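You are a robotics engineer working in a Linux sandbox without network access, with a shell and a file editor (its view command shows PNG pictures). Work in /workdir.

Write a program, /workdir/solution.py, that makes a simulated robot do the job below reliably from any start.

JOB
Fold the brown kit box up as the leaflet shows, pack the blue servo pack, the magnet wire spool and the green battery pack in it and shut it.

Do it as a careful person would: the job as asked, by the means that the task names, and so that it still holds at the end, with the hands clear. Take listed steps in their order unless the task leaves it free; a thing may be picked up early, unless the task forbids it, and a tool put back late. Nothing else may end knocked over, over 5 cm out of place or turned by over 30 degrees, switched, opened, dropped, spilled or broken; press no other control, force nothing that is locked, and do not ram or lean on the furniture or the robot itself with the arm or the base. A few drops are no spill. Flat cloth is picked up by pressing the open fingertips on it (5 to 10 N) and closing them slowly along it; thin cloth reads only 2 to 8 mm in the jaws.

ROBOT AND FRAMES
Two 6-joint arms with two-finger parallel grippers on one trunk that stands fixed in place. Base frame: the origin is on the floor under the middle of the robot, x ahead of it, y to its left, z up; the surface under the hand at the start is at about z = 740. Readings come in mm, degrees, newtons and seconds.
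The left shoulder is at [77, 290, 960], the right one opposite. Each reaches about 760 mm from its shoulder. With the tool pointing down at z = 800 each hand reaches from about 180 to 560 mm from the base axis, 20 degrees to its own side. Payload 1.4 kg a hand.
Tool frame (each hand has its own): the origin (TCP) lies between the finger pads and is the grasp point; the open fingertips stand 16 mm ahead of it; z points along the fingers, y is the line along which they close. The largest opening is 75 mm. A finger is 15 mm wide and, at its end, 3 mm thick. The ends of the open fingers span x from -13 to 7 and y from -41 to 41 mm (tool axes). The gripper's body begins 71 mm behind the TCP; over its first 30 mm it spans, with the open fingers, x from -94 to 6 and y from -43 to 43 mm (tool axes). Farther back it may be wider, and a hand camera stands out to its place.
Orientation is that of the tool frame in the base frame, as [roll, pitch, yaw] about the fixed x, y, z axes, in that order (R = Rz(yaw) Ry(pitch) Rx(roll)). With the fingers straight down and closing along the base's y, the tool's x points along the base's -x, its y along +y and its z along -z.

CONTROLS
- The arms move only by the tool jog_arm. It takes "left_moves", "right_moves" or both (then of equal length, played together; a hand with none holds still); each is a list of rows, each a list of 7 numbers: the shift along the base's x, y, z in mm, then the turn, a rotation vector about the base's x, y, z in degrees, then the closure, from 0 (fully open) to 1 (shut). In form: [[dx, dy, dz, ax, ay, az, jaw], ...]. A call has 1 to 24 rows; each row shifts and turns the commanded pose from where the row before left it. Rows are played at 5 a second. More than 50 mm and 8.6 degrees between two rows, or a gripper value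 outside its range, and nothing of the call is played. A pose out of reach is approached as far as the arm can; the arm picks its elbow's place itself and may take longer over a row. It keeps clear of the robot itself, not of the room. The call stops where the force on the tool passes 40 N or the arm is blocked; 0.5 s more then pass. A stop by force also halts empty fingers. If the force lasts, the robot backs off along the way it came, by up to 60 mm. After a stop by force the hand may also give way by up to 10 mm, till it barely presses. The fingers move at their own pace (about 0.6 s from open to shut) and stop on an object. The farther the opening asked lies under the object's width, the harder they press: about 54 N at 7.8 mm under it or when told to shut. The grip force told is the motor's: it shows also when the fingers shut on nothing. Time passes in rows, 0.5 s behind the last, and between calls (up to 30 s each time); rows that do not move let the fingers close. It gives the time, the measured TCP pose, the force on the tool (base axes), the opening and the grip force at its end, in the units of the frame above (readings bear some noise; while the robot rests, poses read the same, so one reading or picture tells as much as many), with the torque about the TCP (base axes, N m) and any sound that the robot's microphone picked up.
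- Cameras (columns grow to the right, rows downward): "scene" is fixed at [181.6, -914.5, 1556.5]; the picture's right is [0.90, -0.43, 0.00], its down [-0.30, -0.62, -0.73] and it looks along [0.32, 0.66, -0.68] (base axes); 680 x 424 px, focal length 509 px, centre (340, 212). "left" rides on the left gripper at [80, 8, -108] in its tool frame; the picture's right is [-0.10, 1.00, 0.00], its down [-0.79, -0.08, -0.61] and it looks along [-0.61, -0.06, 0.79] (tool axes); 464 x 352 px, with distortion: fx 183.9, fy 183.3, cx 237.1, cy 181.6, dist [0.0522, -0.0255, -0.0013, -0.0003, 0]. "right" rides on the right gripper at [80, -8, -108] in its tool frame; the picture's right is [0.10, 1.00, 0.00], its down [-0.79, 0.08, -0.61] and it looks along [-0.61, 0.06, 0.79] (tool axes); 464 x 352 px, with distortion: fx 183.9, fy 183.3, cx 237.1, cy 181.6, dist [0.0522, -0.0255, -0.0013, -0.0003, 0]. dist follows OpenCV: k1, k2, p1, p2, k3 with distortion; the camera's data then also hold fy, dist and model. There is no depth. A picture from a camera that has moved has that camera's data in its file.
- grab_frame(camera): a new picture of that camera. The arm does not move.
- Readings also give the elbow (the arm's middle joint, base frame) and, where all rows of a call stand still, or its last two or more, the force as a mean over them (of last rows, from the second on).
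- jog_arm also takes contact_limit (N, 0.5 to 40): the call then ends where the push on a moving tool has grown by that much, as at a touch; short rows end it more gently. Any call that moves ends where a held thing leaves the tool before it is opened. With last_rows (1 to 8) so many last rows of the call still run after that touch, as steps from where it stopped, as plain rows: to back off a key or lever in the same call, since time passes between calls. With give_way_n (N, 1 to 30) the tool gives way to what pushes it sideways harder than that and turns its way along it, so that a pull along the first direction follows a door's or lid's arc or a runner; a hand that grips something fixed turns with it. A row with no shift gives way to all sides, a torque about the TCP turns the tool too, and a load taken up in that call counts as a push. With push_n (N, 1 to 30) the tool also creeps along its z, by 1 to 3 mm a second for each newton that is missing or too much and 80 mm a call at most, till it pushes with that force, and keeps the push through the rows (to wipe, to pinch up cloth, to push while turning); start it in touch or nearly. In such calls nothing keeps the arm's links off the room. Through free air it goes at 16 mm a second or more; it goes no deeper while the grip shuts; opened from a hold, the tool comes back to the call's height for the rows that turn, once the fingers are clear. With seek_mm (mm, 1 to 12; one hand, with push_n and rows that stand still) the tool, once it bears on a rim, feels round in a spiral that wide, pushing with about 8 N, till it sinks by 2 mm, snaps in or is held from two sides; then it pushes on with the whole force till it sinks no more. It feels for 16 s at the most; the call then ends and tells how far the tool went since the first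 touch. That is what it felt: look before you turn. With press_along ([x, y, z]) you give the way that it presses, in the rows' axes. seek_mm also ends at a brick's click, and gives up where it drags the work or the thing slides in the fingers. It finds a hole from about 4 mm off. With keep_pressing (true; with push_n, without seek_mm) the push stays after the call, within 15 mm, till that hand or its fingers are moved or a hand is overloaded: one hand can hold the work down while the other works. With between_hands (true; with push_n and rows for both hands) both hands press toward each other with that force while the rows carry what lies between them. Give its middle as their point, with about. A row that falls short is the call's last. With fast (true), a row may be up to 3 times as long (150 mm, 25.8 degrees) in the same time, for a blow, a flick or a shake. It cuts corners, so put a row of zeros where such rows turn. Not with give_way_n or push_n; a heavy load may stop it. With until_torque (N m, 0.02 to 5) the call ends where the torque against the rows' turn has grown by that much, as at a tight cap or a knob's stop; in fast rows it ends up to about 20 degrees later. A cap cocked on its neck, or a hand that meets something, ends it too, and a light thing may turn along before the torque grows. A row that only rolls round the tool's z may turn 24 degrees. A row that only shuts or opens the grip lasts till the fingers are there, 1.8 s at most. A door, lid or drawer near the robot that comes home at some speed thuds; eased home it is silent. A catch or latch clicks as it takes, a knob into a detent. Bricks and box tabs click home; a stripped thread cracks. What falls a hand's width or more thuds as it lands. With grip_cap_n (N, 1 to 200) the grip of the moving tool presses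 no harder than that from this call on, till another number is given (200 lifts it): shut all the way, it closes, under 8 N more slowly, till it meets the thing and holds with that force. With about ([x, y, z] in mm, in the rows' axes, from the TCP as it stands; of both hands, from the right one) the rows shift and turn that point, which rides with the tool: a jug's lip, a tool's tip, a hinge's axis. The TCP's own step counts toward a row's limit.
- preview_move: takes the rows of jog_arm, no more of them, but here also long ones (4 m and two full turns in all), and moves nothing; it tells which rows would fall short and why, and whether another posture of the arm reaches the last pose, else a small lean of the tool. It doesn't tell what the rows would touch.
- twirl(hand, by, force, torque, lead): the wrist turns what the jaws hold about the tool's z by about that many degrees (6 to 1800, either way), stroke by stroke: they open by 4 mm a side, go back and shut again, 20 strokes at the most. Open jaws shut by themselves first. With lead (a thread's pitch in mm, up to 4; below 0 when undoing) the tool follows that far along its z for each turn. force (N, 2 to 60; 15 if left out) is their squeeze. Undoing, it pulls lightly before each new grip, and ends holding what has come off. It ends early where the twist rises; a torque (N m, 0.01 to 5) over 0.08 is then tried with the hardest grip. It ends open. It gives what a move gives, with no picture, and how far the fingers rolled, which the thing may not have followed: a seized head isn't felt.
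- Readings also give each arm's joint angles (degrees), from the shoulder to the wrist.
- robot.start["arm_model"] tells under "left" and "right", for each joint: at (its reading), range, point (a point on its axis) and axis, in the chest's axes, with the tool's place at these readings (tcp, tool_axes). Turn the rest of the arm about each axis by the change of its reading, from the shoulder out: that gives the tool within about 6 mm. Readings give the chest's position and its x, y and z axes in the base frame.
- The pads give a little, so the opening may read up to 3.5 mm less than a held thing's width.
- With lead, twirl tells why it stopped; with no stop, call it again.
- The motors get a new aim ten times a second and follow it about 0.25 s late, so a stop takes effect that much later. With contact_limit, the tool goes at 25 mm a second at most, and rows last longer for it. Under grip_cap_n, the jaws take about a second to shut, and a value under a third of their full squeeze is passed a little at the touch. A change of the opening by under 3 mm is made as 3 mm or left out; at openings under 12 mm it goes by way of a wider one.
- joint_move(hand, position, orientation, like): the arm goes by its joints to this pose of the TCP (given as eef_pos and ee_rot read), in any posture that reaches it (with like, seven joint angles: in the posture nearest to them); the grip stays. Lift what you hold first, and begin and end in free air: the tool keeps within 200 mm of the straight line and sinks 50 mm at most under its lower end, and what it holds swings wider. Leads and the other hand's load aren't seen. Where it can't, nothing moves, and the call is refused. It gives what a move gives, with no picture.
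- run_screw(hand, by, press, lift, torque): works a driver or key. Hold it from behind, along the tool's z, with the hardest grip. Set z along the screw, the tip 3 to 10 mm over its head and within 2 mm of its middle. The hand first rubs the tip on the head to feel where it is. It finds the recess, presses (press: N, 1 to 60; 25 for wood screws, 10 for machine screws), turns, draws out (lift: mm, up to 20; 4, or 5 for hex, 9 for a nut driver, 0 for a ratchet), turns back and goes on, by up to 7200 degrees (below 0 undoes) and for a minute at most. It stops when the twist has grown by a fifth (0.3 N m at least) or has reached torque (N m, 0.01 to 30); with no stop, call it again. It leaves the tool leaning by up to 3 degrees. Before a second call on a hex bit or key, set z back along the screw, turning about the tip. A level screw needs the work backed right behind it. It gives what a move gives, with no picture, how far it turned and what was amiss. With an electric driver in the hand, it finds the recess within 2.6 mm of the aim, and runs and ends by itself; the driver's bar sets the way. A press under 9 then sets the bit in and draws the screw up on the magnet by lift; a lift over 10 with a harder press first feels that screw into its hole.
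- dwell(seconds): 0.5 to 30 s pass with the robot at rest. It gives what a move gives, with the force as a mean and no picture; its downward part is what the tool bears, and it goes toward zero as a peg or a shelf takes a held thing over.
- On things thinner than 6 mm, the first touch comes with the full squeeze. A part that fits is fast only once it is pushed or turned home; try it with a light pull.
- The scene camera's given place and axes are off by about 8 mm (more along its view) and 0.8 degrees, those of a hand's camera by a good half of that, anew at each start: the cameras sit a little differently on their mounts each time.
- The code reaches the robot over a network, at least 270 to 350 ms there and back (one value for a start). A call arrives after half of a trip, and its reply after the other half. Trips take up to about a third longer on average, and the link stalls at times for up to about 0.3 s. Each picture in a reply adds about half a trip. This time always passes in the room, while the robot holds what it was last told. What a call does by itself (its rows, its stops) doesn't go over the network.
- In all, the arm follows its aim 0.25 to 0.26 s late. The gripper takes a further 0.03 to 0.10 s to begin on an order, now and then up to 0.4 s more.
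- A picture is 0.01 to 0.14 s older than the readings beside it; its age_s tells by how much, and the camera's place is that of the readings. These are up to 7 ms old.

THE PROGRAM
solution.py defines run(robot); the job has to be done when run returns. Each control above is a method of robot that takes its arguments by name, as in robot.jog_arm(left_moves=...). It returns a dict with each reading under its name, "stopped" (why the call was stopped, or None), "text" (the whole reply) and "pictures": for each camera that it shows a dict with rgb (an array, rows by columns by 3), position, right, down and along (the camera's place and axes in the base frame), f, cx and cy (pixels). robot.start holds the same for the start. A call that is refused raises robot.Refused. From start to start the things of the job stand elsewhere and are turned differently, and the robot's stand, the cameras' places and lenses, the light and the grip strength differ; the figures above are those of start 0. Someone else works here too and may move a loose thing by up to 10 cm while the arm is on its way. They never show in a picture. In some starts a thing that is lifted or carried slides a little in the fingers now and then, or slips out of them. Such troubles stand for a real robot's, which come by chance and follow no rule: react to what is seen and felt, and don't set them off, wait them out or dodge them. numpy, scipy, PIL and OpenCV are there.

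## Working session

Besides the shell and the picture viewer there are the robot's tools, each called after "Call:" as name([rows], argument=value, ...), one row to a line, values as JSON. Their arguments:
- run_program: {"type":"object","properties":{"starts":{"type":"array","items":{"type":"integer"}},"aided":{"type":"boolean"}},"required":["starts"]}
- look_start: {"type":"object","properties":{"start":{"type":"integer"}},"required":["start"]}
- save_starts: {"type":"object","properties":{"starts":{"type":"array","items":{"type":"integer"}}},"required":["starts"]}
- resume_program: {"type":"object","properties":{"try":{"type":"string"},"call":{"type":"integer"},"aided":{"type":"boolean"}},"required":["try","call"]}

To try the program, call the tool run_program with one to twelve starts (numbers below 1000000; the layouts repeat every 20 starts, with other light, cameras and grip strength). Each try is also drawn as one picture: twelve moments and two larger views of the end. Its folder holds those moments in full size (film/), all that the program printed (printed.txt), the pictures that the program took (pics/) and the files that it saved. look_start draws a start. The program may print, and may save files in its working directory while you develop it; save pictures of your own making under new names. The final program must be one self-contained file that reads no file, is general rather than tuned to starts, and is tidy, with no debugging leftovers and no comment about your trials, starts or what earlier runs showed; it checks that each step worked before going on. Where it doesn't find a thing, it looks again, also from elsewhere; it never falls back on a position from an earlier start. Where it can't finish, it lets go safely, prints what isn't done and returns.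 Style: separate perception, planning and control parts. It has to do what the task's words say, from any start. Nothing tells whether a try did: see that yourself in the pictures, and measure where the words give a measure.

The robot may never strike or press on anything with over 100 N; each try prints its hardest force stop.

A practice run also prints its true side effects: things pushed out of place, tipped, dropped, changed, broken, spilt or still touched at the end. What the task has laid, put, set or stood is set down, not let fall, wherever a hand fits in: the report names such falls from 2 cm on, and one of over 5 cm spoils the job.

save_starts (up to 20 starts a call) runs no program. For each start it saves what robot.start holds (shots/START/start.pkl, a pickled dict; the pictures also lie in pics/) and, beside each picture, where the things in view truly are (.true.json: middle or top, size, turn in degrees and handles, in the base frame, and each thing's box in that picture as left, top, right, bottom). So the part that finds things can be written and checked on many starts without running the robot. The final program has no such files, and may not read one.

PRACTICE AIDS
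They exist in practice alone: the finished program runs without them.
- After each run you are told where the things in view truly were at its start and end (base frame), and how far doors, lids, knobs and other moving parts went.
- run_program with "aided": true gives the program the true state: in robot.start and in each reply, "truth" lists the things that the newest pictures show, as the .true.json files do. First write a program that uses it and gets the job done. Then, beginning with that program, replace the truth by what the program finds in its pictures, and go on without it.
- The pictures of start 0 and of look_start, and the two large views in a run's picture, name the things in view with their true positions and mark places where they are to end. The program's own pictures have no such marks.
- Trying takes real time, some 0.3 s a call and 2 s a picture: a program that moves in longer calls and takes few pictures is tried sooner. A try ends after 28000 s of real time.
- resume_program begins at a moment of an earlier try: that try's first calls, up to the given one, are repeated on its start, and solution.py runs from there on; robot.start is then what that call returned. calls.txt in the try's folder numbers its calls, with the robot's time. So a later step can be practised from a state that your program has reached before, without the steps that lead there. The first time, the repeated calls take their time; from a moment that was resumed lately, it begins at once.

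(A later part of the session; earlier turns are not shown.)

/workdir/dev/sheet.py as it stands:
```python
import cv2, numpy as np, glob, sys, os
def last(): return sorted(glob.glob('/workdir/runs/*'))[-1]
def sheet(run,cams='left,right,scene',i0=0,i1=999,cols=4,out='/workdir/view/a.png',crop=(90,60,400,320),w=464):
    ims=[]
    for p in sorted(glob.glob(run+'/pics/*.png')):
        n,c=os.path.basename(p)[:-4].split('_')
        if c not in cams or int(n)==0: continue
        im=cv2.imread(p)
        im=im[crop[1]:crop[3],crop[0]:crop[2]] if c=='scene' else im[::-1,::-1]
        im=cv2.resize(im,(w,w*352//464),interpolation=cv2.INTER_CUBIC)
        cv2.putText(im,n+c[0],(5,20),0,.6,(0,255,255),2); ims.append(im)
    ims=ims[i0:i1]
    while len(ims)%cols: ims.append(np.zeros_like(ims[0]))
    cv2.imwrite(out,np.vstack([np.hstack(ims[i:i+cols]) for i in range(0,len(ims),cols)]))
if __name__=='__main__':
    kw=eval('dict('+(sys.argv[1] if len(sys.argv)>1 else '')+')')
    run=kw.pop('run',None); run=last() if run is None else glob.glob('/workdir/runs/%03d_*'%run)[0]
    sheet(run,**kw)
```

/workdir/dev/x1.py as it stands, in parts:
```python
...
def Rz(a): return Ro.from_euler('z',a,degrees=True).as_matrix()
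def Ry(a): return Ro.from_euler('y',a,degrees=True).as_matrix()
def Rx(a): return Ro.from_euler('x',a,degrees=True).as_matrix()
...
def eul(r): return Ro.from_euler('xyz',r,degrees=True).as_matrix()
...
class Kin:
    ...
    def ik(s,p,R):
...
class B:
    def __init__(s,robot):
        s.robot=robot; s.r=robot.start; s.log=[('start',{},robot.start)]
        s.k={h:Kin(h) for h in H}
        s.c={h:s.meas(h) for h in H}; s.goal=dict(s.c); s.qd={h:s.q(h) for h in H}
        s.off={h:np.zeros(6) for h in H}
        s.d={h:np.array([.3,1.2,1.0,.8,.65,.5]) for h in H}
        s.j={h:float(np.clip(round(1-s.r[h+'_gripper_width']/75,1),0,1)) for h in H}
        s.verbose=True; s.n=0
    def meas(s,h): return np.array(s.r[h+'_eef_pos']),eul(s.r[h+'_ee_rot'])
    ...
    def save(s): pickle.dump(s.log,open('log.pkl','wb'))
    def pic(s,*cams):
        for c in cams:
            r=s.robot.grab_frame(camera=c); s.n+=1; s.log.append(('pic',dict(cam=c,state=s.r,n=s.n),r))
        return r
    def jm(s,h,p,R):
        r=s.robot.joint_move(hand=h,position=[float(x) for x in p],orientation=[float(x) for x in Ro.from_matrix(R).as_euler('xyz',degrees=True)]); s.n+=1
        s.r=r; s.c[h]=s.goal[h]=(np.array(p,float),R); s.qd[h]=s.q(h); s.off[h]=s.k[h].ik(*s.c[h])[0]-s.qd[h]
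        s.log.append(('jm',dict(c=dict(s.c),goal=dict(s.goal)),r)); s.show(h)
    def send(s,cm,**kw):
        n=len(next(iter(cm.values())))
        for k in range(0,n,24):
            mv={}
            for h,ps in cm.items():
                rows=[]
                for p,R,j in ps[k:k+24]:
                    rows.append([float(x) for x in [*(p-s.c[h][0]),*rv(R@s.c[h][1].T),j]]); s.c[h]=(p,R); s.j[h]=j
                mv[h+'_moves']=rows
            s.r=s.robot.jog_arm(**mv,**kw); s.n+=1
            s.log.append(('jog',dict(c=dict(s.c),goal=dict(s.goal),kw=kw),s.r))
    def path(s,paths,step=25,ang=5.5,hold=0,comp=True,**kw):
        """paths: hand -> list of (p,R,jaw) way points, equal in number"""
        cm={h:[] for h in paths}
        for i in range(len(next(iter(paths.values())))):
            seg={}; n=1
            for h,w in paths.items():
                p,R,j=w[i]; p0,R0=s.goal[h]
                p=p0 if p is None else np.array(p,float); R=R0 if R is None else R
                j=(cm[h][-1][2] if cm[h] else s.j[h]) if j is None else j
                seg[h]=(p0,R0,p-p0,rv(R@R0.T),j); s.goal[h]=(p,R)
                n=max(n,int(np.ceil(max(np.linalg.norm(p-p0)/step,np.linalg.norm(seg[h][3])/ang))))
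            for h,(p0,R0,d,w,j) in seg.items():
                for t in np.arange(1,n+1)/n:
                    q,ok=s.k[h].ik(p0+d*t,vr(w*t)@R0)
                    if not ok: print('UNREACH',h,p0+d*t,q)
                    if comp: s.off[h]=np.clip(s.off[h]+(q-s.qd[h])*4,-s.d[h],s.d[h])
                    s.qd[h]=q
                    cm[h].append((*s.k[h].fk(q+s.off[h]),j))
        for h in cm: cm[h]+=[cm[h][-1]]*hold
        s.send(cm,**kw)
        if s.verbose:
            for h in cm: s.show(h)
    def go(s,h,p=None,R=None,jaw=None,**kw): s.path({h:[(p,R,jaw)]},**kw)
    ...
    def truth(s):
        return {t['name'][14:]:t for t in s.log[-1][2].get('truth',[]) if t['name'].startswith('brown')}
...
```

```bash
cd /workdir && cat > dev/fr.py <<'E'
import sys,glob; sys.path.insert(0,'/workdir/dev')
from x1 import *
np.set_printoptions(precision=2,suppress=True,linewidth=200)
L=pickle.load(open(glob.glob('/workdir/runs/%03d_*'%int(sys.argv[1]))[0]+'/log.pkl','rb'))
h=sys.argv[2]; k=Kin(h); qp=None
for n,a,r in L:
    if n=='pic' or n=='start': continue
    if r['stopped']: print(r['stopped'])
    q=k.ik(np.array(r[h+'_eef_pos']),eul(r[h+'_ee_rot']))[0]; qc=k.ik(*a['c'][h])[0]
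    if qp is not None and np.abs(q-qp).max()>float(sys.argv[3]): print(r['time_s'],'q',np.round(q),'dq',np.round(q-qp,1),'lag',qc-q,r[h+'_contact_force'],r[h+'_eef_pos'][2])
    qp=q
E
python3 dev/fr.py 5 left 1.5;python3 dev/fr.py 5 right 1.5
```

```text
2.3 q [ 11.   9. 110.  63.  90.  12.] dq [-0.1 -0.   0.2 -1.1 -0.  -1.5] lag [ 0.16 -1.03  0.6  -0.37  0.07 -0.33] [3.2, -0.8, 0.7] 918.1
stopped in row 3 (right hand): the force on the tool passed its limit at 40 N (the readings are from after the stop); the commanded pose is now the measured one
8.3 q [ -4.  34. 107.  44.  57.  -5.] dq [-15.9  24.7  -3.  -18.3 -33.3 -17. ] lag [-0.21 -0.29  0.18 -1.74 -2.25 -0.73] [-3.0, -0.9, 1.1] 819.5
9.6 q [ -4.  37. 109.  39.  56.  -6.] dq [ 0.   4.   2.4 -5.7 -1.1 -0.4] lag [-0.25 -0.18  1.31 -1.69 -1.11 -0.35] [0.1, 0.0, 1.5] 789.4
10.6 q [ -5.  40. 109.  35.  55.  -6.] dq [-0.3  2.3  0.4 -3.3 -0.6  0. ] lag [ 0.01  1.11  1.59 -2.7  -0.46 -0.36] [-1.0, 0.2, 5.6] 774.4
13.5 q [ -0.  39. 111.  31.  56.  -1.] dq [ 4.  -1.1  1.3 -3.8  0.7  3.9] lag [ 0.52 -1.05  1.71 -2.07 -1.25  0.88] [1.6, 1.9, 1.5] 775.5
23.2 q [ -5.  39. 108.  36.  55.  -5.] dq [-4.9  0.9 -2.8  3.3  0.1 -4.8] lag [-0.15 -0.26  0.81 -0.21 -0.42 -1.06] [-3.3, -1.1, 1.2] 780.7
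24.7 q [ -4.  32. 106.  46.  55.  -5.] dq [ 0.1 -7.1 -2.3  9.2 -0.  -0.5] lag [-0.21 -2.59  0.57  0.15 -0.42 -0.53] [-0.7, 0.0, -2.6] 831.7
26.0 q [  2.  32. 108.  41.  55.   2.] dq [ 6.9 -0.7  2.2 -4.5 -0.1  7. ] lag [-0.09 -3.08  2.31 -2.17 -0.81  1.25] [4.9, -0.4, -0.7] 828.5
27.4 q [  2.  39. 111.  32.  54.   3.] dq [-0.4  7.6  2.8 -9.1 -1.   1.5] lag [ 0.31  1.59  2.44 -5.88  0.19 -0.25] [-0.9, 2.4, 11.6] 777.1
29.0 q [  2.  33. 108.  37.  54.   3.] dq [ 0.2 -5.8 -2.5  4.8 -0.   0.2] lag [ 0.07 -2.18  1.25 -0.2   0.24 -0.43] [0.7, 0.1, -2.1] 817.8
30.3 q [ -5.  33. 107.  43.  54.  -4.] dq [-6.8 -0.1 -1.6  6.6  0.1 -7.6] lag [-0.13 -2.46  0.22  0.62  0.62 -1.59] [-0.1, -0.3, -2.2] 824.2
31.5 q [ -5.  37. 109.  39.  54.  -5.] dq [-0.1  4.2  2.6 -4.9  0.1 -0.9] lag [-0.07 -0.16  1.15 -1.74  0.47 -0.68] [-0.3, 0.1, 1.0] 791.1
32.6 q [ -5.  40. 109.  35.  54.  -5.] dq [-0.   2.6 -0.  -3.1 -0.1 -0. ] lag [-0.07  0.83  1.86 -2.96  0.6  -0.65] [0.9, 1.3, 7.9] 774.9
35.7 q [  0.  39. 111.  30.  56.   1.] dq [ 4.7 -1.3  1.4 -4.8  1.2  5.3] lag [ 0.87 -1.21  2.04 -2.14 -1.52  0.84] [2.4, 3.9, 2.1] 775.3
45.5 q [ -5.  39. 108.  36.  55.  -5.] dq [-6.   0.8 -2.4  3.8 -0.3 -6. ] lag [-0.13 -0.15  0.53  0.29 -0.5  -1.28] [-4.0, -0.3, 2.0] 780.4
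46.9 q [ -5.  32. 105.  46.  55.  -5.] dq [ 0.  -7.  -2.8  9.8  0.  -0.8] lag [-0.18 -2.57  0.73  0.06 -0.51 -0.49] [-0.7, -0.6, -2.1] 832.4
48.1 q [  2.  31. 108.  41.  55.   2.] dq [ 6.8 -1.1  2.9 -4.8 -0.2  7. ] lag [ 0.02 -2.65  1.74 -1.93 -0.81  1.27] [4.4, 1.0, -0.8] 829.2
49.6 q [  2.  39. 111.  32.  54.   3.] dq [-0.5  7.9  2.6 -8.8 -1.   1.5] lag [ 0.49  1.7   2.1  -5.94  0.21 -0.27] [-1.5, 2.7, 12.8] 777.3
51.0 q [  2.  34. 108.  37.  54.   3.] dq [ 0.4 -5.3 -3.2  4.7 -0.1  0.3] lag [ 0.08 -2.58  1.56 -0.14  0.34 -0.54] [1.0, 1.1, -2.1] 817.0
52.4 q [-11.  41.  99.  51.  43. -15.] dq [-12.7   7.7  -8.5  14.  -11.5 -18.2] lag [-0.43  0.03  0.4   1.43 -2.15 -2.08] [-3.9, -1.7, 0.6] 824.2
53.6 q [-11.  46. 100.  48.  42. -16.] dq [-0.1  4.4  1.2 -3.2 -1.  -1.3] lag [-0.29 -0.22  2.13 -2.01 -1.15 -0.81] [0.1, -0.5, 1.5] 796.0
54.9 q [-11.  48. 101.  45.  41. -16.] dq [-0.2  2.5  0.4 -3.2 -0.7 -0. ] lag [-0.12  0.86  1.92 -2.6  -0.47 -0.79] [-0.4, 0.4, 6.1] 779.1
57.9 q [ -8.  46. 103.  39.  41. -11.] dq [ 2.9 -1.9  2.4 -5.2  0.4  4.2] lag [ 1.31 -1.43  2.54 -2.75 -1.54  0.94] [2.9, 8.7, 5.9] 779.9
67.8 q [-11.  48. 100.  45.  41. -16.] dq [-4.6  1.9 -4.9  5.7  0.6 -6.1] lag [-0.17 -0.43  0.96  0.11  0.58 -0.94] [-3.9, -1.3, 1.1] 784.2
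69.5 q [-11.  41.  98.  54.  42. -17.] dq [ 0.  -7.3 -1.3  8.6  0.3 -0.8] lag [-0.2  -2.64  0.84  0.01  0.26 -0.17] [-0.7, 0.1, -1.1] 835.8
70.9 q [ -4.  38. 104.  46.  41.  -8.] dq [ 6.5 -2.6  5.4 -8.3 -0.7  8.6] lag [ 0.01 -2.72  1.88 -2.07 -1.33  1.49] [3.5, 1.1, -2.1] 832.7
72.5 q [ -5.  47. 105.  38.  39.  -7.] dq [-0.6  8.7  1.  -7.9 -2.   1. ] lag [ 0.66  1.09  2.36 -5.74  0.68  0.46] [-2.0, 2.7, 10.2] 781.5
73.7 q [ -5.  40. 103.  42.  39.  -7.] dq [ 0.3 -6.3 -1.4  4.2  0.1  0. ] lag [ 0.34 -2.4   1.14 -0.37  0.54  0.42] [1.2, -0.5, -1.3] 821.5
75.0 q [-11.  41.  99.  51.  41. -15.] dq [-6.2  1.  -4.   9.5  2.2 -8.4] lag [-0.16  0.09  0.3   0.91  0.6  -1.39] [-3.9, -1.2, 1.6] 827.5
76.3 q [-11.  46. 101.  48.  41. -16.] dq [-0.1  4.4  1.6 -3.7  0.2 -1.1] lag [-0.03 -0.12  1.62 -2.01  0.38 -0.34] [-1.0, 0.2, 0.6] 795.8
77.4 q [-11.  48. 101.  45.  41. -16.] dq [ 0.   2.5  0.1 -3.  -0.3  0.1] lag [-0.04  0.97  1.69 -2.76  0.67 -0.4 ] [0.2, 0.9, 6.0] 779.0
80.5 q [ -7.  46. 104.  37.  41.  -9.] dq [ 4.  -2.1  2.8 -6.9  0.2  5.9] lag [ 1.45 -1.46  2.79 -2.97 -1.63  1.33] [2.5, 3.3, 0.4] 779.9
90.0 q [-11.  48. 100.  45.  41. -16.] dq [-5.5  2.2 -5.2  7.3  0.7 -7.3] lag [-0.14 -0.48  1.07  0.25  0.52 -0.91] [-2.9, -1.2, 1.6] 783.7
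91.5 q [-11.  40.  98.  54.  41. -17.] dq [ 0.  -7.4 -1.3  8.9  0.1 -0.7] lag [-0.16 -2.6   0.9  -0.06  0.37 -0.23] [0.2, 0.3, -1.0] 836.4
92.8 q [ -4.  38. 103.  46.  41.  -8.] dq [ 6.7 -2.2  5.  -7.7 -0.5  8.5] lag [-0.2  -3.03  2.33 -2.69 -1.37  1.47] [3.9, 1.1, -1.3] 832.7
94.3 q [ -5.  47. 105.  38.  39.  -7.] dq [-0.6  8.4  1.5 -8.6 -2.1  1.5] lag [ 0.43  1.12  2.28 -5.67  0.7  -0.07] [-1.8, 2.9, 9.2] 781.7
95.5 q [ -5.  40. 103.  42.  39.  -7.] dq [ 0.1 -6.1 -2.1  4.3  0.3 -0.1] lag [ 0.31 -2.54  1.72 -0.39  0.37  0.03] [0.6, 0.4, -1.1] 821.9
97.6 q [  3.  31. 108.  42.  69.   3.] dq [ 7.6 -9.6  4.7  0.1 29.9  9.8] lag [ 0.35 -2.78  2.01 -0.22  1.63  0.64] [4.2, 1.0, -1.2] 814.8
98.8 q [  3.  35. 109.  37.  70.   3.] dq [ 0.1  4.2  1.7 -5.3  1.1  0.2] lag [ 0.29 -0.67  2.19 -2.38  0.58  0.39] [-0.1, 0.5, 1.3] 782.9
99.9 q [  3.  37. 110.  33.  70.   4.] dq [ 0.1  2.1  0.7 -3.5  0.   0.2] lag [ 0.23  0.75  2.46 -3.42  0.54  0.21] [0.9, 1.9, 10.3] 767.5
102.8 q [  6.  37. 110.  33.  76.   7.] dq [ 2.9 -0.1 -0.3 -0.2  5.1  3.1] lag [ 1.85 -0.15  1.44 -4.36 -4.78  1.51] [-0.3, 7.1, 6.6] 765.0
104.4 q [  8.  37. 110.  31.  72.   8.] dq [ 1.8 -0.1  0.1 -1.5 -3.6  0.9] lag [ 0.12 -1.15  1.05 -1.58 -1.13  0.71] [-1.3, 0.5, 0.2] 767.8
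112.7 q [  3.  37. 109.  34.  71.   4.] dq [-5.3 -0.2  0.1  1.3 -0.6 -5. ] lag [-0.13 -2.71  1.89 -0.06 -1.17 -1.36] [2.7, 0.2, -1.1] 772.5
114.1 q [  3.  29. 106.  43.  71.   4.] dq [-0.1 -7.1 -2.9  9.4 -0.6 -0.6] lag [-0.03 -2.47  0.5   0.42 -0.61 -0.74] [0.1, 0.3, -3.1] 825.3
115.4 q [  9.  30. 106.  41.  71.   9.] dq [ 6.7  0.1 -0.3 -1.7 -0.   5.9] lag [ 0.21 -1.19  0.42 -1.57  0.41  1.06] [-3.1, 0.7, 0.2] 826.3
116.9 q [ 10.  37. 110.  33.  71.  11.] dq [ 0.   7.4  4.2 -8.9  0.   1.3] lag [ 0.17  2.04  1.93 -5.7   0.4  -0.25] [-1.5, 1.6, 13.0] 769.4
118.1 q [  9.  32. 107.  37.  70.  11.] dq [-0.  -4.8 -3.5  4.6 -0.1 -0. ] lag [ 0.21 -2.4   1.17  0.35  0.46 -0.22] [0.9, -0.2, -1.7] 807.9
2.3 q [37. 29. 87. 66. 89. 36.] dq [ 6.7 14.  -7.  -5.   0.1  6. ] lag [ 0.01  0.26 -1.12 -1.03  0.63  1.33] [-3.8, -2.4, -1.5] 898.5
4.3 q [36. 45. 89. 35. 75. 38.] dq [ -0.9  16.5   1.8 -31.1 -14.8   2.1] lag [-0.13  1.23 -1.42 -1.74 -1.17  0.69] [-3.5, -1.8, 1.0] 787.7
stopped in row 3 (right hand): the force on the tool passed its limit at 40 N (the readings are from after the stop); the commanded pose is now the measured one
5.9 q [37. 49. 91. 29. 73. 39.] dq [ 0.1  3.3  1.5 -5.9 -1.5  0.4] lag [-0.24  4.55  0.63 -3.95  0.38  0.33] [0.7, 1.1, -0.4] 761.6
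```

```bash
cd /workdir && python3 - <<'E'
s=open('dev/x1.py').read()
s=s.replace("""        s.d={h:np.array([.3,1.2,1.0,.8,.65,.5]) for h in H}
""","""        s.d={h:np.array([.25,1.2,0.8,.9,.55,.5]) for h in H}; s.up={h:s.d[h].copy() for h in H}; s.dn={h:-s.d[h] for h in H}
""")
s=s.replace("""            s.log.append(('jog',dict(c=dict(s.c),goal=dict(s.goal),kw=kw),s.r))
""","""            s.log.append(('jog',dict(c=dict(s.c),goal=dict(s.goal),kw=kw),s.r))
            if s.r['stopped']:
                print('STOPPED',s.r['stopped'])
                for h in cm:
                    s.c[h]=s.goal[h]=s.meas(h); s.qd[h]=s.q(h); s.off[h]=np.zeros(6)
                return
""")
s=s.replace("hold=0,comp=True,**kw","hold=0,comp=True,learn=False,**kw")
s=s.replace("np.clip(s.off[h]+(q-s.qd[h])*4,-s.d[h],s.d[h])","np.clip(s.off[h]+(q-s.qd[h])*6,s.dn[h],s.up[h])")
s=s.replace("""        s.send(cm,**kw)
""","""        if learn:
            for h in cm: cm[h]+=[cm[h][-1]]*2
        s.send(cm,**kw)
        if learn:
            for h in cm:
                lag=s.qd[h]+s.off[h]-s.q(h)
                u=s.off[h]>=s.up[h]-1e-6; d=s.off[h]<=s.dn[h]+1e-6
                mid=np.where(u,lag-s.up[h],np.where(d,lag-s.dn[h],0))
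                s.up[h]=s.up[h]+np.where(u,.7,.25)*mid; s.dn[h]=s.dn[h]+np.where(d,.7,.25)*mid
                s.up[h]=np.maximum(s.up[h],s.dn[h]+.2)
                if s.verbose: print('   up',s.up[h],'dn',s.dn[h])
""")
open('dev/x1.py','w').write(s)
E
cat > solution.py <<'E'
import sys; sys.path.insert(0,'/workdir/dev')
from x1 import *
def run(robot):
    b=B(robot)
    try:
        b.jm('left',[310,240,920],D)
        b.jm('right',[330,-60,900],D)
        Rr=Rx(20)@D
        b.go('right',[370,20,780],Rr,1,learn=True)
        b.go('right',[370,20,735],step=8); 
        tip=np.array([0,39,16.])
        for i in range(3):
            b.go('left',[375,230,810],Rx(-35)@D,learn=True); b.go('left',[365,220,850],Rx(-30)@D,learn=True)
        b.verbose=False
        for tilt,push,x in [(35,8,375),(35,16,375),(50,8,385),(50,16,385),(20,12,375)]:
            print('=====',tilt,push)
            Rl=Rx(-tilt)@D
            def L(y,z,**kw):
                b.go('left',np.array([x,y,z])-Rl@tip,Rl,**kw); p,R=b.meas('left'); T=b.truth()
                print(b.n,y,round(z,1),'tip',p+R@tip,b.r['left_contact_force'],T['']['centre'],[T[k]['now'] for k in ['front wall','wall top','inner wall'] if k in T]); return p+R@tip
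            L(255,790); L(255,755,learn=True)
            z0=L(255,736,step=8)[2]+1
            y0=239-push
            L(y0,z0-1,step=5)
            b.pic('left')
            for k in range(1,8): L(y0-k*.5,z0-1+k*2)
            b.pic('left')
            L(255,z0+9); L(255,z0+60); L(215,z0+60); L(215,z0+15); L(215,z0-4,step=8); L(215,z0+40)
    finally: b.save()
E
```

```text
(no output)
```

Call:
run_program(starts=[15], aided=true)

```text
start 15: the program ran to its end; ended at 134 s after 105 calls; force stops 0; side effects: kit box is still touched; picture: runs/006_start15/film.png
truly, at the start (base frame, mm): brown kit box middle [370.0, 62.0, 741.0], turned -179.0 degrees; blue servo pack middle [599.0, 108.0, 752.0], turned 80.0 degrees; brown kit box inside top [370.0, 60.0, 743.0], turned -179.0 degrees; magnet wire spool middle [598.0, -19.0, 751.0], turned 16.0 degrees; green battery pack middle [564.0, -115.0, 751.0], turned -117.0 degrees; brown kit box right lid wing middle [276.0, -137.0, 741.0], turned to 0.0 degrees (shut 90.0, open 0.0); brown kit box right front ear middle [259.0, 160.0, 741.0], turned to -0.0 degrees (shut 90.0, open 0.0); brown kit box front wall middle [368.0, 161.0, 741.0], turned to -0.0 degrees (shut 90.0, open 0.0); brown kit box lid middle [374.0, -132.0, 741.0], turned to 0.0 degrees (shut 90.0, open 0.0); brown kit box wall top middle [367.0, 189.0, 741.0], turned to -0.0 degrees (shut 90.0, open 0.0); brown kit box right side middle [261.0, 59.0, 741.0], turned to -0.0 degrees (shut 90.0, open 0.0); brown kit box right back ear middle [264.0, -39.0, 741.0], turned to 0.0 degrees (shut 90.0, open 0.0); brown kit box inner wall middle [367.0, 216.0, 741.0], turned to 0.0 degrees (shut 90.0, open 0.0);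 brown kit box back wall middle [372.0, -38.0, 741.0], turned to -0.0 degrees (shut 90.0, open 0.0); brown kit box lid flap middle [376.0, -221.0, 741.0], turned to 0.0 degrees (shut 90.0, open 0.0); brown kit box left lid wing middle [472.0, -133.0, 741.0], turned to 0.0 degrees (shut 90.0, open 0.0)
truly, at the end (base frame, mm): brown kit box middle [372.0, 67.0, 741.0], turned -179.0 degrees; blue servo pack middle [599.0, 108.0, 752.0], turned 80.0 degrees; brown kit box inside top [372.0, 65.0, 743.0], turned -179.0 degrees; magnet wire spool middle [598.0, -19.0, 751.0], turned 16.0 degrees; green battery pack middle [564.0, -115.0, 751.0], turned -117.0 degrees; brown kit box back wall middle [374.0, -33.0, 741.0], turned to 0.1 degrees (shut 90.0, open 0.0); brown kit box wall top middle [370.0, 194.0, 742.0], turned to -0.1 degrees (shut 90.0, open 0.0); brown kit box front wall middle [370.0, 166.0, 742.0], turned to 0.0 degrees (shut 90.0, open 0.0); brown kit box inner wall middle [369.0, 221.0, 742.0], turned to 0.1 degrees (shut 90.0, open 0.0); brown kit box right side middle [263.0, 65.0, 742.0], turned to 0.1 degrees (shut 90.0, open 0.0); brown kit box right back ear middle [265.0, -34.0, 742.0], turned to 0.1 degrees (shut 90.0, open 0.0); brown kit box left front ear middle [479.0, 169.0, 742.0], turned to -0.0 degrees (shut 90.0, open 0.0); brown kit box left side middle [481.0, 68.0, 742.0], turned to 0.1 degrees (shut 90.0, open 0.0); brown kit box left back ear middle [482.0, -30.0, 742.0], turned to 0.1 degrees (shut 90.0, open 0.0); brown kit box right front ear middle [262.0, 165.0, 742.0], turned to -0.0 degrees (shut 90.0, open 0.0); brown kit box lid middle [375.0, -127.0, 742.0], turned to -0.1 degrees (shut 90.0, open 0.0)
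truly, parts that move: brown kit box right lid wing turns from 90 (shut) to 0 (open) degrees: 0 at the start, 0 to 0 on the way, 0 at the end; brown kit box right front ear turns from 90 (shut) to 0 (open) degrees: -0 at the start, -0 to -0 on the way, -0 at the end; brown kit box front wall turns from 90 (shut) to 0 (open) degrees: -0 at the start, -0 to 2.6 on the way, 0 at the end; brown kit box lid turns from 90 (shut) to 0 (open) degrees: 0 at the start, -0.1 to 0 on the way, -0.1 at the end; brown kit box wall top turns from 90 (shut) to 0 (open) degrees: -0 at the start, -0.1 to 1 on the way, -0.1 at the end; brown kit box right side turns from 90 (shut) to 0 (open) degrees: -0 at the start, -0 to 0.1 on the way, 0.1 at the end; brown kit box right back ear turns from 90 (shut) to 0 (open) degrees: 0 at the start, 0 to 0.1 on the way, 0.1 at the end; brown kit box inner wall turns from 90 (shut) to 0 (open) degrees: 0 at the start, 0 to 0.7 on the way, 0.1 at the end
 740.5] [1.9, 9.2, -0.1] [372.0, 66.0, 741.0] [0.1, 0.0, -0.0]
77 220.5 749.1 tip [386.4 240.8 740.5] [1.6, 9.6, 0.4] [372.0, 66.0, 741.0] [0.1, 0.0, -0.0]
78 220.0 751.1 tip [386.4 240.9 740.7] [3.0, 10.0, -0.5] [372.0, 66.0, 741.0] [0.1, 0.0, -0.0]
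79 219.5 753.1 tip [386.5 240.8 740.9] [3.3, 8.9, -2.4] [372.0, 66.0, 741.0] [0.1, 0.0, -0.0]
81 255 749.1 tip [391.4 258.4 749.4] [-3.2, -1.4, 0.8] [372.0, 66.0, 741.0] [-0.0, 0.0, -0.0]
82 255 800.1 tip [388.4 257.6 795.1] [-0.2, 0.4, -1.5] [372.0, 66.0, 741.0] [-0.0, 0.0, -0.0]
83 215 800.1 tip [381.9 212.4 796.1] [3.4, 1.3, -1.6] [372.0, 66.0, 741.0] [-0.0, 0.0, -0.0]
84 215 755.1 tip [379.8 211.1 755.5] [0.6, 0.0, 1.2] [372.0, 66.0, 741.0] [-0.0, 0.0, -0.0]
85 215 736.1 tip [382.4 211.4 742.1] [-0.5, 0.5, 4.0] [372.0, 66.0, 741.0] [-0.0, -0.0, 0.0]
86 215 780.1 tip [391.2 211.4 778.7] [-0.3, 0.2, -1.3] [372.0, 66.0, 741.0] [-0.0, -0.0, 0.0]
===== 20 12
87 255 790 tip [374.6 250.6 786.2] [3.5, 0.5, -1.4] [372.0, 66.0, 741.0] [-0.0, -0.0, 0.0]
88 255 755 tip [376.9 254.5 756.1] [-0.6, 0.3, 0.4] [372.0, 66.0, 741.0] [-0.0, -0.0, 0.0]
89 255 736 tip [374.5 254.5 739.4] [0.0, 2.0, 4.2] [372.0, 66.0, 741.0] [-0.0, -0.0, 0.0]
90 227 739.4 tip [376.8 241.7 740.3] [-2.7, 4.2, -0.9] [372.0, 66.0, 741.0] [-0.0, -0.0, 0.0]
92 226.5 741.4 tip [376.5 241.7 740.8] [-1.5, 4.6, -0.9] [372.0, 66.0, 741.0] [0.3, -0.0, 0.0]
93 226.0 743.4 tip [376.5 241.5 741.7] [-1.8, 4.8, -1.5] [372.0, 66.0, 741.0] [0.7, -0.0, 0.0]
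94 225.5 745.4 tip [376.5 241.5 742.4] [-1.0, 4.6, -1.0] [372.0, 66.0, 741.0] [0.9, -0.0, 0.0]
95 225.0 747.4 tip [376.4 241.4 742.5] [-1.2, 4.1, -2.9] [372.0, 66.0, 741.0] [1.0, -0.0, 0.0]
96 224.5 749.4 tip [376.4 241.5 743.5] [0.0, 4.7, -2.3] [372.0, 66.0, 741.0] [1.4, 0.1, 0.0]
97 224.0 751.4 tip [376.2 241.3 744.8] [0.8, 4.5, -2.3] [372.0, 66.0, 741.0] [1.8, 0.4, 0.1]
98 223.5 753.4 tip [376.6 241.3 746.9] [0.3, 4.7, -4.2] [372.0, 66.0, 741.0] [2.6, 0.9, 0.6]
100 255 749.4 tip [368.8 255.3 744.5] [1.2, 0.3, -0.3] [372.0, 66.0, 741.0] [0.8, 1.0, 0.7]
101 255 800.4 tip [379.7 254.1 796.3] [0.9, -1.3, -1.9] [372.0, 66.0, 741.0] [0.8, 1.0, 0.7]
102 215 800.4 tip [376.1 214.2 797.5] [0.3, 0.3, -0.9] [372.0, 66.0, 741.0] [0.8, 1.0, 0.7]
103 215 755.4 tip [368.1 214.7 754.7] [-0.6, -0.1, 1.7] [372.0, 66.0, 741.0] [0.8, 1.0, 0.7]
104 215 736.4 tip [374.4 213.6 742.2] [-0.2, 0.2, 5.2] [372.0, 66.0, 741.0] [-0.0, -0.1, 0.1]
105 215 780.4 tip [382.8 211.8 779.7] [-0.1, 0.9, -0.5] [372.0, 67.0, 741.0] [0.0, -0.1, 0.1]
```

```bash
cd /workdir && python3 dev/sheet.py; cat $(ls -d runs/* | tail -1)/printed.txt | cut -c1-200 | head -95
```

```text
1 l  t 1.1 goal [310. 240. 920.] err [-2.9 -0.8 -1.2] rot [0.4 1.9 1.9] qe [0. 0. 0. 0. 0. 0.] F [4.3, -1.2, 0.1] w 75.0 
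2 r  t 2.3 goal [330. -60. 900.] err [-9.2 -5.5 -1.6] rot [-0.6  1.9  1.3] qe [0. 0. 0. 0. 0. 0.] F [-3.6, -2.2, -1.4] w 75.0 
   up [0.3 1.2 0.7 0.9 0.5 0.5] dn [-0.2 -1.2 -1.  -0.8 -0.8 -0.5]
3 r  t 4.7 goal [370.  20. 780.] err [-0.2 -2.  -1.3] rot [-0.4 -0.1 -0.1] qe [-0.1 -0.1  0.3 -0.1  0.4 -0. ] F [-4.3, -2.5, 0.7] w 0.0 
4 r  t 6.8 goal [370.  20. 735.] err [-3.9 -1.9 23.5] rot [ 1.7  2.3 -0.3] qe [-0.9 -3.   0.3  3.5 -2.8  0. ] F [-2.9, -6.0, 14.6] w 0.0 
   up [0.3 0.9 0.8 1.  0.4 0.5] dn [-0.1 -1.3 -0.8 -0.7 -0.9 -0.4]
5 l  t 9.5 goal [375. 230. 810.] err [-0.3  2.7 -3.5] rot [0.5 0.2 0.1] qe [-0.3  0.5  0.  -0.2  0.5 -0.2] F [-3.4, -1.0, 1.5] w 75.0 
   up [0.3 1.1 0.8 0.9 0.7 0.6] dn [-0.1 -0.7 -0.8 -0.7 -0.8 -0.4]
6 l  t 11.2 goal [365. 220. 850.] err [-3.4 -1.4  2.3] rot [-0.4 -0.1 -0.2] qe [ 0.1 -0.8  0.8  0.  -0.4 -0.1] F [2.4, 0.3, -0.1] w 75.0 
   up [0.3 1.1 0.6 1.1 0.6 0.6] dn [-0.  -0.7 -1.3 -0.3 -1.  -0.5]
7 l  t 12.9 goal [375. 230. 810.] err [-2.   1.  -2.3] rot [0.3 0.2 0.3] qe [-0.1 -0.1  0.7 -0.6  0.3  0.3] F [-3.1, -1.0, 1.6] w 75.0 
   up [0.3 1.2 0.6 0.9 0.7 0.6] dn [-0.  -0.4 -1.3 -0.4 -1.  -0.5]
8 l  t 14.6 goal [365. 220. 850.] err [-7.2 -0.1 -0.8] rot [-0.1  1.   0. ] qe [-0.  -0.4  1.1  0.3 -0.1 -0. ] F [2.2, 0.4, -1.0] w 75.0 
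   up [0.3 0.9 0.7 0.9 0.7 0.6] dn [-0.1 -0.5 -1.1 -0.4 -1.1 -0.6]
9 l  t 16.3 goal [375. 230. 810.] err [ 0.6 -0.2 -1.4] rot [ 0.1  0.2 -0. ] qe [ 0.1  0.4 -0.3  0.   0.1  0.1] F [-3.2, -1.0, 0.6] w 75.0 
   up [0.2 1.  0.7 0.5 0.7 0.5] dn [-0.1 -0.4 -1.1 -0.6 -1.1 -0.6]
10 l  t 18.0 goal [365. 220. 850.] err [-5.1 -1.3  0.1] rot [-0.1  0.9 -0.1] qe [ 0.2 -0.2  0.5  0.5 -0.1  0.1] F [1.2, 0.6, -0.8] w 75.0 
===== 35 8
11 255 790 tip [372.6 255.1 790.2] [-3.4, -0.7, 1.0] [370.0, 63.0, 741.0] [-0.0, -0.0, -0.0]
12 255 755 tip [373.7 253.1 754.1] [-0.4, -0.1, 2.2] [370.0, 63.0, 741.0] [-0.0, -0.0, -0.0]
13 255 736 tip [374.  253.5 739.1] [-0.3, 0.0, 3.7] [370.0, 63.0, 741.0] [-0.0, -0.0, -0.0]
14 231 739.1 tip [376.3 239.6 739.9] [3.2, 5.0, 2.1] [371.0, 63.0, 741.0] [-0.0, -0.0, -0.0]
16 230.5 741.1 tip [376.  239.5 740.1] [3.5, 4.9, 0.8] [371.0, 63.0, 741.0] [-0.0, -0.0, -0.0]
17 230.0 743.1 tip [375.7 239.5 740.2] [3.5, 4.8, 0.0] [371.0, 63.0, 741.0] [-0.0, -0.0, -0.0]
18 229.5 745.1 tip [375.2 239.5 740.7] [0.4, 4.7, -0.2] [371.0, 63.0, 741.0] [-0.0, -0.0, -0.0]
19 229.0 747.1 tip [374.3 239.5 740.9] [1.6, 4.3, -2.3] [371.0, 63.0, 741.0] [-0.0, -0.0, -0.0]
20 228.5 749.1 tip [374.2 239.5 741.1] [0.4, 4.9, -2.3] [371.0, 63.0, 741.0] [-0.0, -0.0, -0.0]
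21 228.0 751.1 tip [373.3 237.9 743.7] [-1.0, 2.6, -2.4] [371.0, 63.0, 741.0] [-0.0, -0.0, -0.0]
22 227.5 753.1 tip [373.1 228.6 747. ] [0.5, 0.9, -2.6] [371.0, 64.0, 741.0] [-0.0, -0.0, 0.0]
24 255 749.1 tip [380.2 256.2 750.2] [-3.4, -1.1, 1.7] [371.0, 64.0, 741.0] [-0.0, -0.0, 0.0]
25 255 800.1 tip [379.3 256.5 796. ] [-0.1, -0.5, -2.2] [371.0, 64.0, 741.0] [-0.0, -0.0, 0.0]
26 215 800.1 tip [372.9 216.  796. ] [4.8, 1.9, -1.6] [371.0, 64.0, 741.0] [-0.0, -0.0, 0.0]
27 215 755.1 tip [368.3 214.5 753.2] [0.2, -0.5, 0.6] [371.0, 64.0, 741.0] [-0.0, -0.0, 0.0]
28 215 736.1 tip [372.7 214.6 742. ] [0.3, 1.6, 6.2] [371.0, 64.0, 741.0] [-0.0, -0.0, 0.0]
29 215 780.1 tip [381.1 214.1 778.2] [-0.4, -0.2, -1.0] [371.0, 64.0, 741.0] [-0.0, -0.0, 0.0]
===== 35 16
30 255 790 tip [378.  254.9 786.8] [-0.6, -0.7, -1.1] [371.0, 64.0, 741.0] [-0.0, -0.0, 0.0]
31 255 755 tip [373.8 255.7 753.6] [-1.0, -0.3, 0.9] [371.0, 64.0, 741.0] [-0.0, -0.0, 0.0]
32 255 736 tip [372.9 255.1 739.2] [-0.5, 0.2, 5.1] [371.0, 64.0, 741.0] [-0.0, -0.0, 0.0]
33 223 739.2 tip [377.3 239.8 740.1] [3.1, 7.9, 3.2] [371.0, 64.0, 741.0] [-0.0, -0.0, 0.0]
35 222.5 741.2 tip [377.  239.9 740.3] [1.6, 6.2, 1.6] [371.0, 64.0, 741.0] [-0.0, -0.0, 0.0]
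36 222.0 743.2 tip [376.9 239.8 740.4] [0.9, 7.2, 1.2] [371.0, 64.0, 741.0] [-0.0, -0.0, 0.0]
37 221.5 745.2 tip [377.3 239.8 740.6] [3.6, 6.3, 0.1] [371.0, 64.0, 741.0] [-0.0, -0.0, 0.0]
38 221.0 747.2 tip [377.1 239.9 740.8] [1.0, 7.1, -0.3] [371.0, 64.0, 741.0] [-0.0, -0.0, 0.0]
39 220.5 749.2 tip [376.8 239.9 740.9] [1.0, 6.0, -2.9] [371.0, 64.0, 741.0] [-0.0, -0.0, 0.0]
40 220.0 751.2 tip [376.7 240.1 742.1] [0.2, 5.5, -3.1] [371.0, 64.0, 741.0] [0.5, -0.0, 0.0]
41 219.5 753.2 tip [376.8 239.8 743.2] [0.0, 6.3, -2.3] [371.0, 64.0, 741.0] [1.1, 0.1, 0.0]
43 255 749.2 tip [380.9 255.1 750.3] [-4.0, -1.3, 1.0] [371.0, 64.0, 741.0] [0.5, 0.3, 0.2]
44 255 800.2 tip [379.4 256.  797.1] [-0.2, -0.5, -2.4] [371.0, 65.0, 741.0] [0.5, 0.3, 0.2]
45 215 800.2 tip [370.5 214.1 794.9] [4.6, 0.0, -0.4] [371.0, 65.0, 741.0] [0.5, 0.3, 0.2]
46 215 755.2 tip [370.6 213.  755. ] [0.7, 0.2, 1.0] [371.0, 65.0, 741.0] [0.5, 0.3, 0.2]
47 215 736.2 tip [374.5 212.6 742.1] [-0.1, 1.4, 4.0] [371.0, 65.0, 741.0] [-0.0, -0.0, 0.0]
48 215 780.2 tip [381.4 213.2 780. ] [0.0, 0.3, -1.5] [371.0, 65.0, 741.0] [-0.0, -0.0, 0.0]
===== 50 8
49 255 790 tip [391.2 259.1 789. ] [-4.2, -1.2, 1.4] [371.0, 65.0, 741.0] [-0.0, -0.0, 0.0]
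50 255 755 tip [383.6 255.8 755.5] [0.1, -0.2, 0.8] [371.0, 65.0, 741.0] [-0.0, -0.0, 0.0]
51 255 736 tip [380.4 254.5 739.3] [-3.6, -0.4, 4.5] [371.0, 65.0, 741.0] [-0.0, -0.0, 0.0]
52 231 739.3 tip [386.4 241.5 739.8] [3.0, 7.5, 1.3] [371.0, 65.0, 741.0] [0.0, -0.1, -0.0]
54 230.5 741.3 tip [385.3 241.2 740.4] [0.1, 6.2, 0.6] [371.0, 65.0, 741.0] [0.0, -0.0, -0.0]
55 230.0 743.3 tip [385.2 241.2 740.5] [1.9, 6.8, 0.7] [371.0, 65.0, 741.0] [0.0, -0.0, -0.0]
56 229.5 745.3 tip [385.3 241.2 740.7] [2.3, 6.2, -0.6] [371.0, 65.0, 741.0] [0.0, -0.0, -0.0]
57 229.0 747.3 tip [385.3 241.3 740.9] [1.8, 6.8, -2.0] [371.0, 65.0, 741.0] [0.0, -0.0, -0.0]
58 228.5 749.3 tip [385.4 241.3 740.5] [2.6, 6.5, -2.1] [371.0, 65.0, 741.0] [0.0, -0.0, -0.0]
59 228.0 751.3 tip [385.4 240.5 742.9] [2.8, 5.8, -1.5] [371.0, 65.0, 741.0] [0.2, -0.0, -0.0]
60 227.5 753.3 tip [385.7 240.4 743.7] [2.1, 6.4, -3.2] [371.0, 65.0, 741.0] [0.6, 0.1, -0.0]
62 255 749.3 tip [390.2 259.1 748.5] [-2.9, -1.9, 1.5] [371.0, 65.0, 741.0] [0.3, 0.1, 0.0]
63 255 800.3 tip [386.9 258.6 794.6] [-0.2, 0.6, -1.1] [371.0, 65.0, 741.0] [0.3, 0.1, 0.0]
64 215 800.3 tip [381.2 214.3 795.5] [3.8, 1.4, -1.5] [371.0, 65.0, 741.0] [0.3, 0.1, 0.0]
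65 215 755.3 tip [381.9 212.3 755. ] [-0.5, 0.4, 1.2] [371.0, 66.0, 741.0] [0.3, 0.1, 0.0]
66 215 736.3 tip [384.4 212.  742.2] [-1.1, -0.3, 3.2] [371.0, 66.0, 741.0] [-0.0, 0.0, -0.0]
67 215 780.3 tip [390.7 212.1 778.8] [-0.4, -1.2, -2.3] [371.0, 66.0, 741.0] [-0.0, 0.0, -0.0]
===== 50 16
68 255 790 tip [392.1 256.5 792. ] [-3.7, -1.6, 0.6] [371.0, 66.0, 741.0] [-0.0, 0.0, -0.0]
69 255 755 tip [386.1 257.2 755.9] [-0.8, -0.2, 2.2] [371.0, 66.0, 741.0] [-0.0, 0.0, -0.0]
70 255 736 tip [385.2 256.  739.1] [0.4, 1.4, 4.5] [371.0, 66.0, 741.0] [-0.0, 0.0, -0.0]
71 223 739.1 tip [387.5 241.  739.8] [2.2, 10.1, 2.2] [372.0, 66.0, 741.0] [0.1, 0.0, -0.0]
73 222.5 741.1 tip [386.8 240.8 740. ] [1.5, 10.0, 3.3] [372.0, 66.0, 741.0] [0.1, 0.0, -0.0]
74 222.0 743.1 tip [386.5 240.8 740.1] [2.4, 10.3, 2.5] [372.0, 66.0, 741.0] [0.1, 0.0, -0.0]
75 221.5 745.1 tip [386.4 240.8 740.3] [1.3, 9.7, 1.0] [372.0, 66.0, 741.0] [0.1, 0.0, -0.0]
76 221.0 747.1 tip [386.4 240.8 740.5] [1.9, 9.2, -0.1] [372.0, 66.0, 741.0] [0.1, 0.0, -0.0]
77 220.5 749.1 tip [386.4 240.8 740.5] [1.6, 9.6, 0.4] [372.0, 66.0, 741.0] [0.1, 0.0, -0.0]
78 220.0 751.1 tip [386.4 240.9 740.7] [3.0, 10.0, -0.5] [372.0, 66.0, 741.0] [0.1, 0.0, -0.0]
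79 219.5 753.1 tip [386.5 240.8 740.9] [3.3, 8.9, -2.4] [372.0, 66.0, 741.0] [0.1, 0.0, -0.0]
81 255 749.1 tip [391.4 258.4 749.4] [-3.2, -1.4, 0.8] [372.0, 66.0, 741.0] [-0.0, 0.0, -0.0]
82 255 800.1 tip [388.4 257.6 795.1] [-0.2, 0.4, -1.5] [372.0, 66.0, 741.0] [-0.0, 0.0, -0.0]
83 215 800.1 tip [381.9 212.4 796.1] [3.4, 1.3, -1.6] [372.0, 66.0, 741.0] [-0.0, 0.0, -0.0]
84 215 755.1 tip [379.8 211.1 755.5] [0.6, 0.0, 1.2] [372.0, 66.0, 741.0] [-0.0, 0.0, -0.0]
85 215 736.1 tip [382.4 211.4 742.1] [-0.5, 0.5, 4.0] [372.0, 66.0, 741.0] [-0.0, -0.0, 0.0]
86 215 780.1 tip [391.2 211.4 778.7] [-0.3, 0.2, -1.3] [372.0, 66.0, 741.0] [-0.0, -0.0, 0.0]
===== 20 12
87 255 790 tip [374.6 250.6 786.2] [3.5, 0.5, -1.4] [372.0, 66.0, 741.0] [-0.0, -0.0, 0.0]
88 255 755 tip [376.9 254.5 756.1] [-0.6, 0.3, 0.4] [372.0, 66.0, 741.0] [-0.0, -0.0, 0.0]
89 255 736 tip [374.5 254.5 739.4] [0.0, 2.0, 4.2] [372.0, 66.0, 741.0] [-0.0, -0.0, 0.0]
90 227 739.4 tip [376.8 241.7 740.3] [-2.7, 4.2, -0.9] [372.0, 66.0, 741.0] [-0.0, -0.0, 0.0]
92 226.5 741.4 tip [376.5 241.7 740.8] [-1.5, 4.6, -0.9] [372.0, 66.0, 741.0] [0.3, -0.0, 0.0]
```

```bash
cd /workdir && cat > solution.py <<'E'
import sys; sys.path.insert(0,'/workdir/dev')
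from x1 import *
def run(robot):
    b=B(robot)
    try:
        b.jm('left',[310,240,920],D)
        b.jm('right',[330,-60,900],D)
        Rr=Ry(-10)@Rx(25)@D
        b.go('right',[420,20,780],Rr,1,learn=True)
        b.go('right',[420,20,735],step=8); 
        b.verbose=False
        h='left'; Rl=Ry(-20)@Rz(-90)@D
        print(Rl)
        tip=np.array([0,-39,16.]); y=90
        def L(x,z,R=Rl,**kw):
            b.go(h,np.array([x,y,z])-R@tip,R,**kw); p,R=b.meas(h); T=b.truth()
            print(b.n,round(x),round(z,1),'tip',p+R@tip,b.r[h+'_contact_force'],T['']['centre'],[T[k]['now'] for k in ['right side','right front ear','right back ear'] if k in T]); return p+R@tip
        L(222,800,learn=True); L(222,755,learn=True)
        z0=L(222,736,step=8)[2]+1
        xh=285.5
        L(xh-49.5+12,z0-1,step=5)
        b.pic(h)
        L(xh-49.5+12,z0+10,step=5)
        def A(a,r,**kw): return L(xh-r*np.cos(np.radians(a)),z0+r*np.sin(np.radians(a))+kw.pop('dz',0),step=5,**kw)
        for a in [15,25,35,45]: A(a,38,dz=6)
        b.pic(h)
        for a in [60]: A(a,35)
        A(30,35);A(10,35); b.pic(h)
        for a in [45,70,90]: A(a,35)
        b.pic(h)
        for a in [70,45,20]: A(a,35)
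        b.pic(h); b.go(h,hold=20); A(20,35)
        for a in [45,70,90,110,125]: A(a,38)
        b.pic(h)
        for a in [100,80,60,30]: A(a,38)
        b.pic(h); b.go(h,hold=20); A(30,38)
        b.pic('scene')
    finally: b.save()
E
```

```text
(no output)
```

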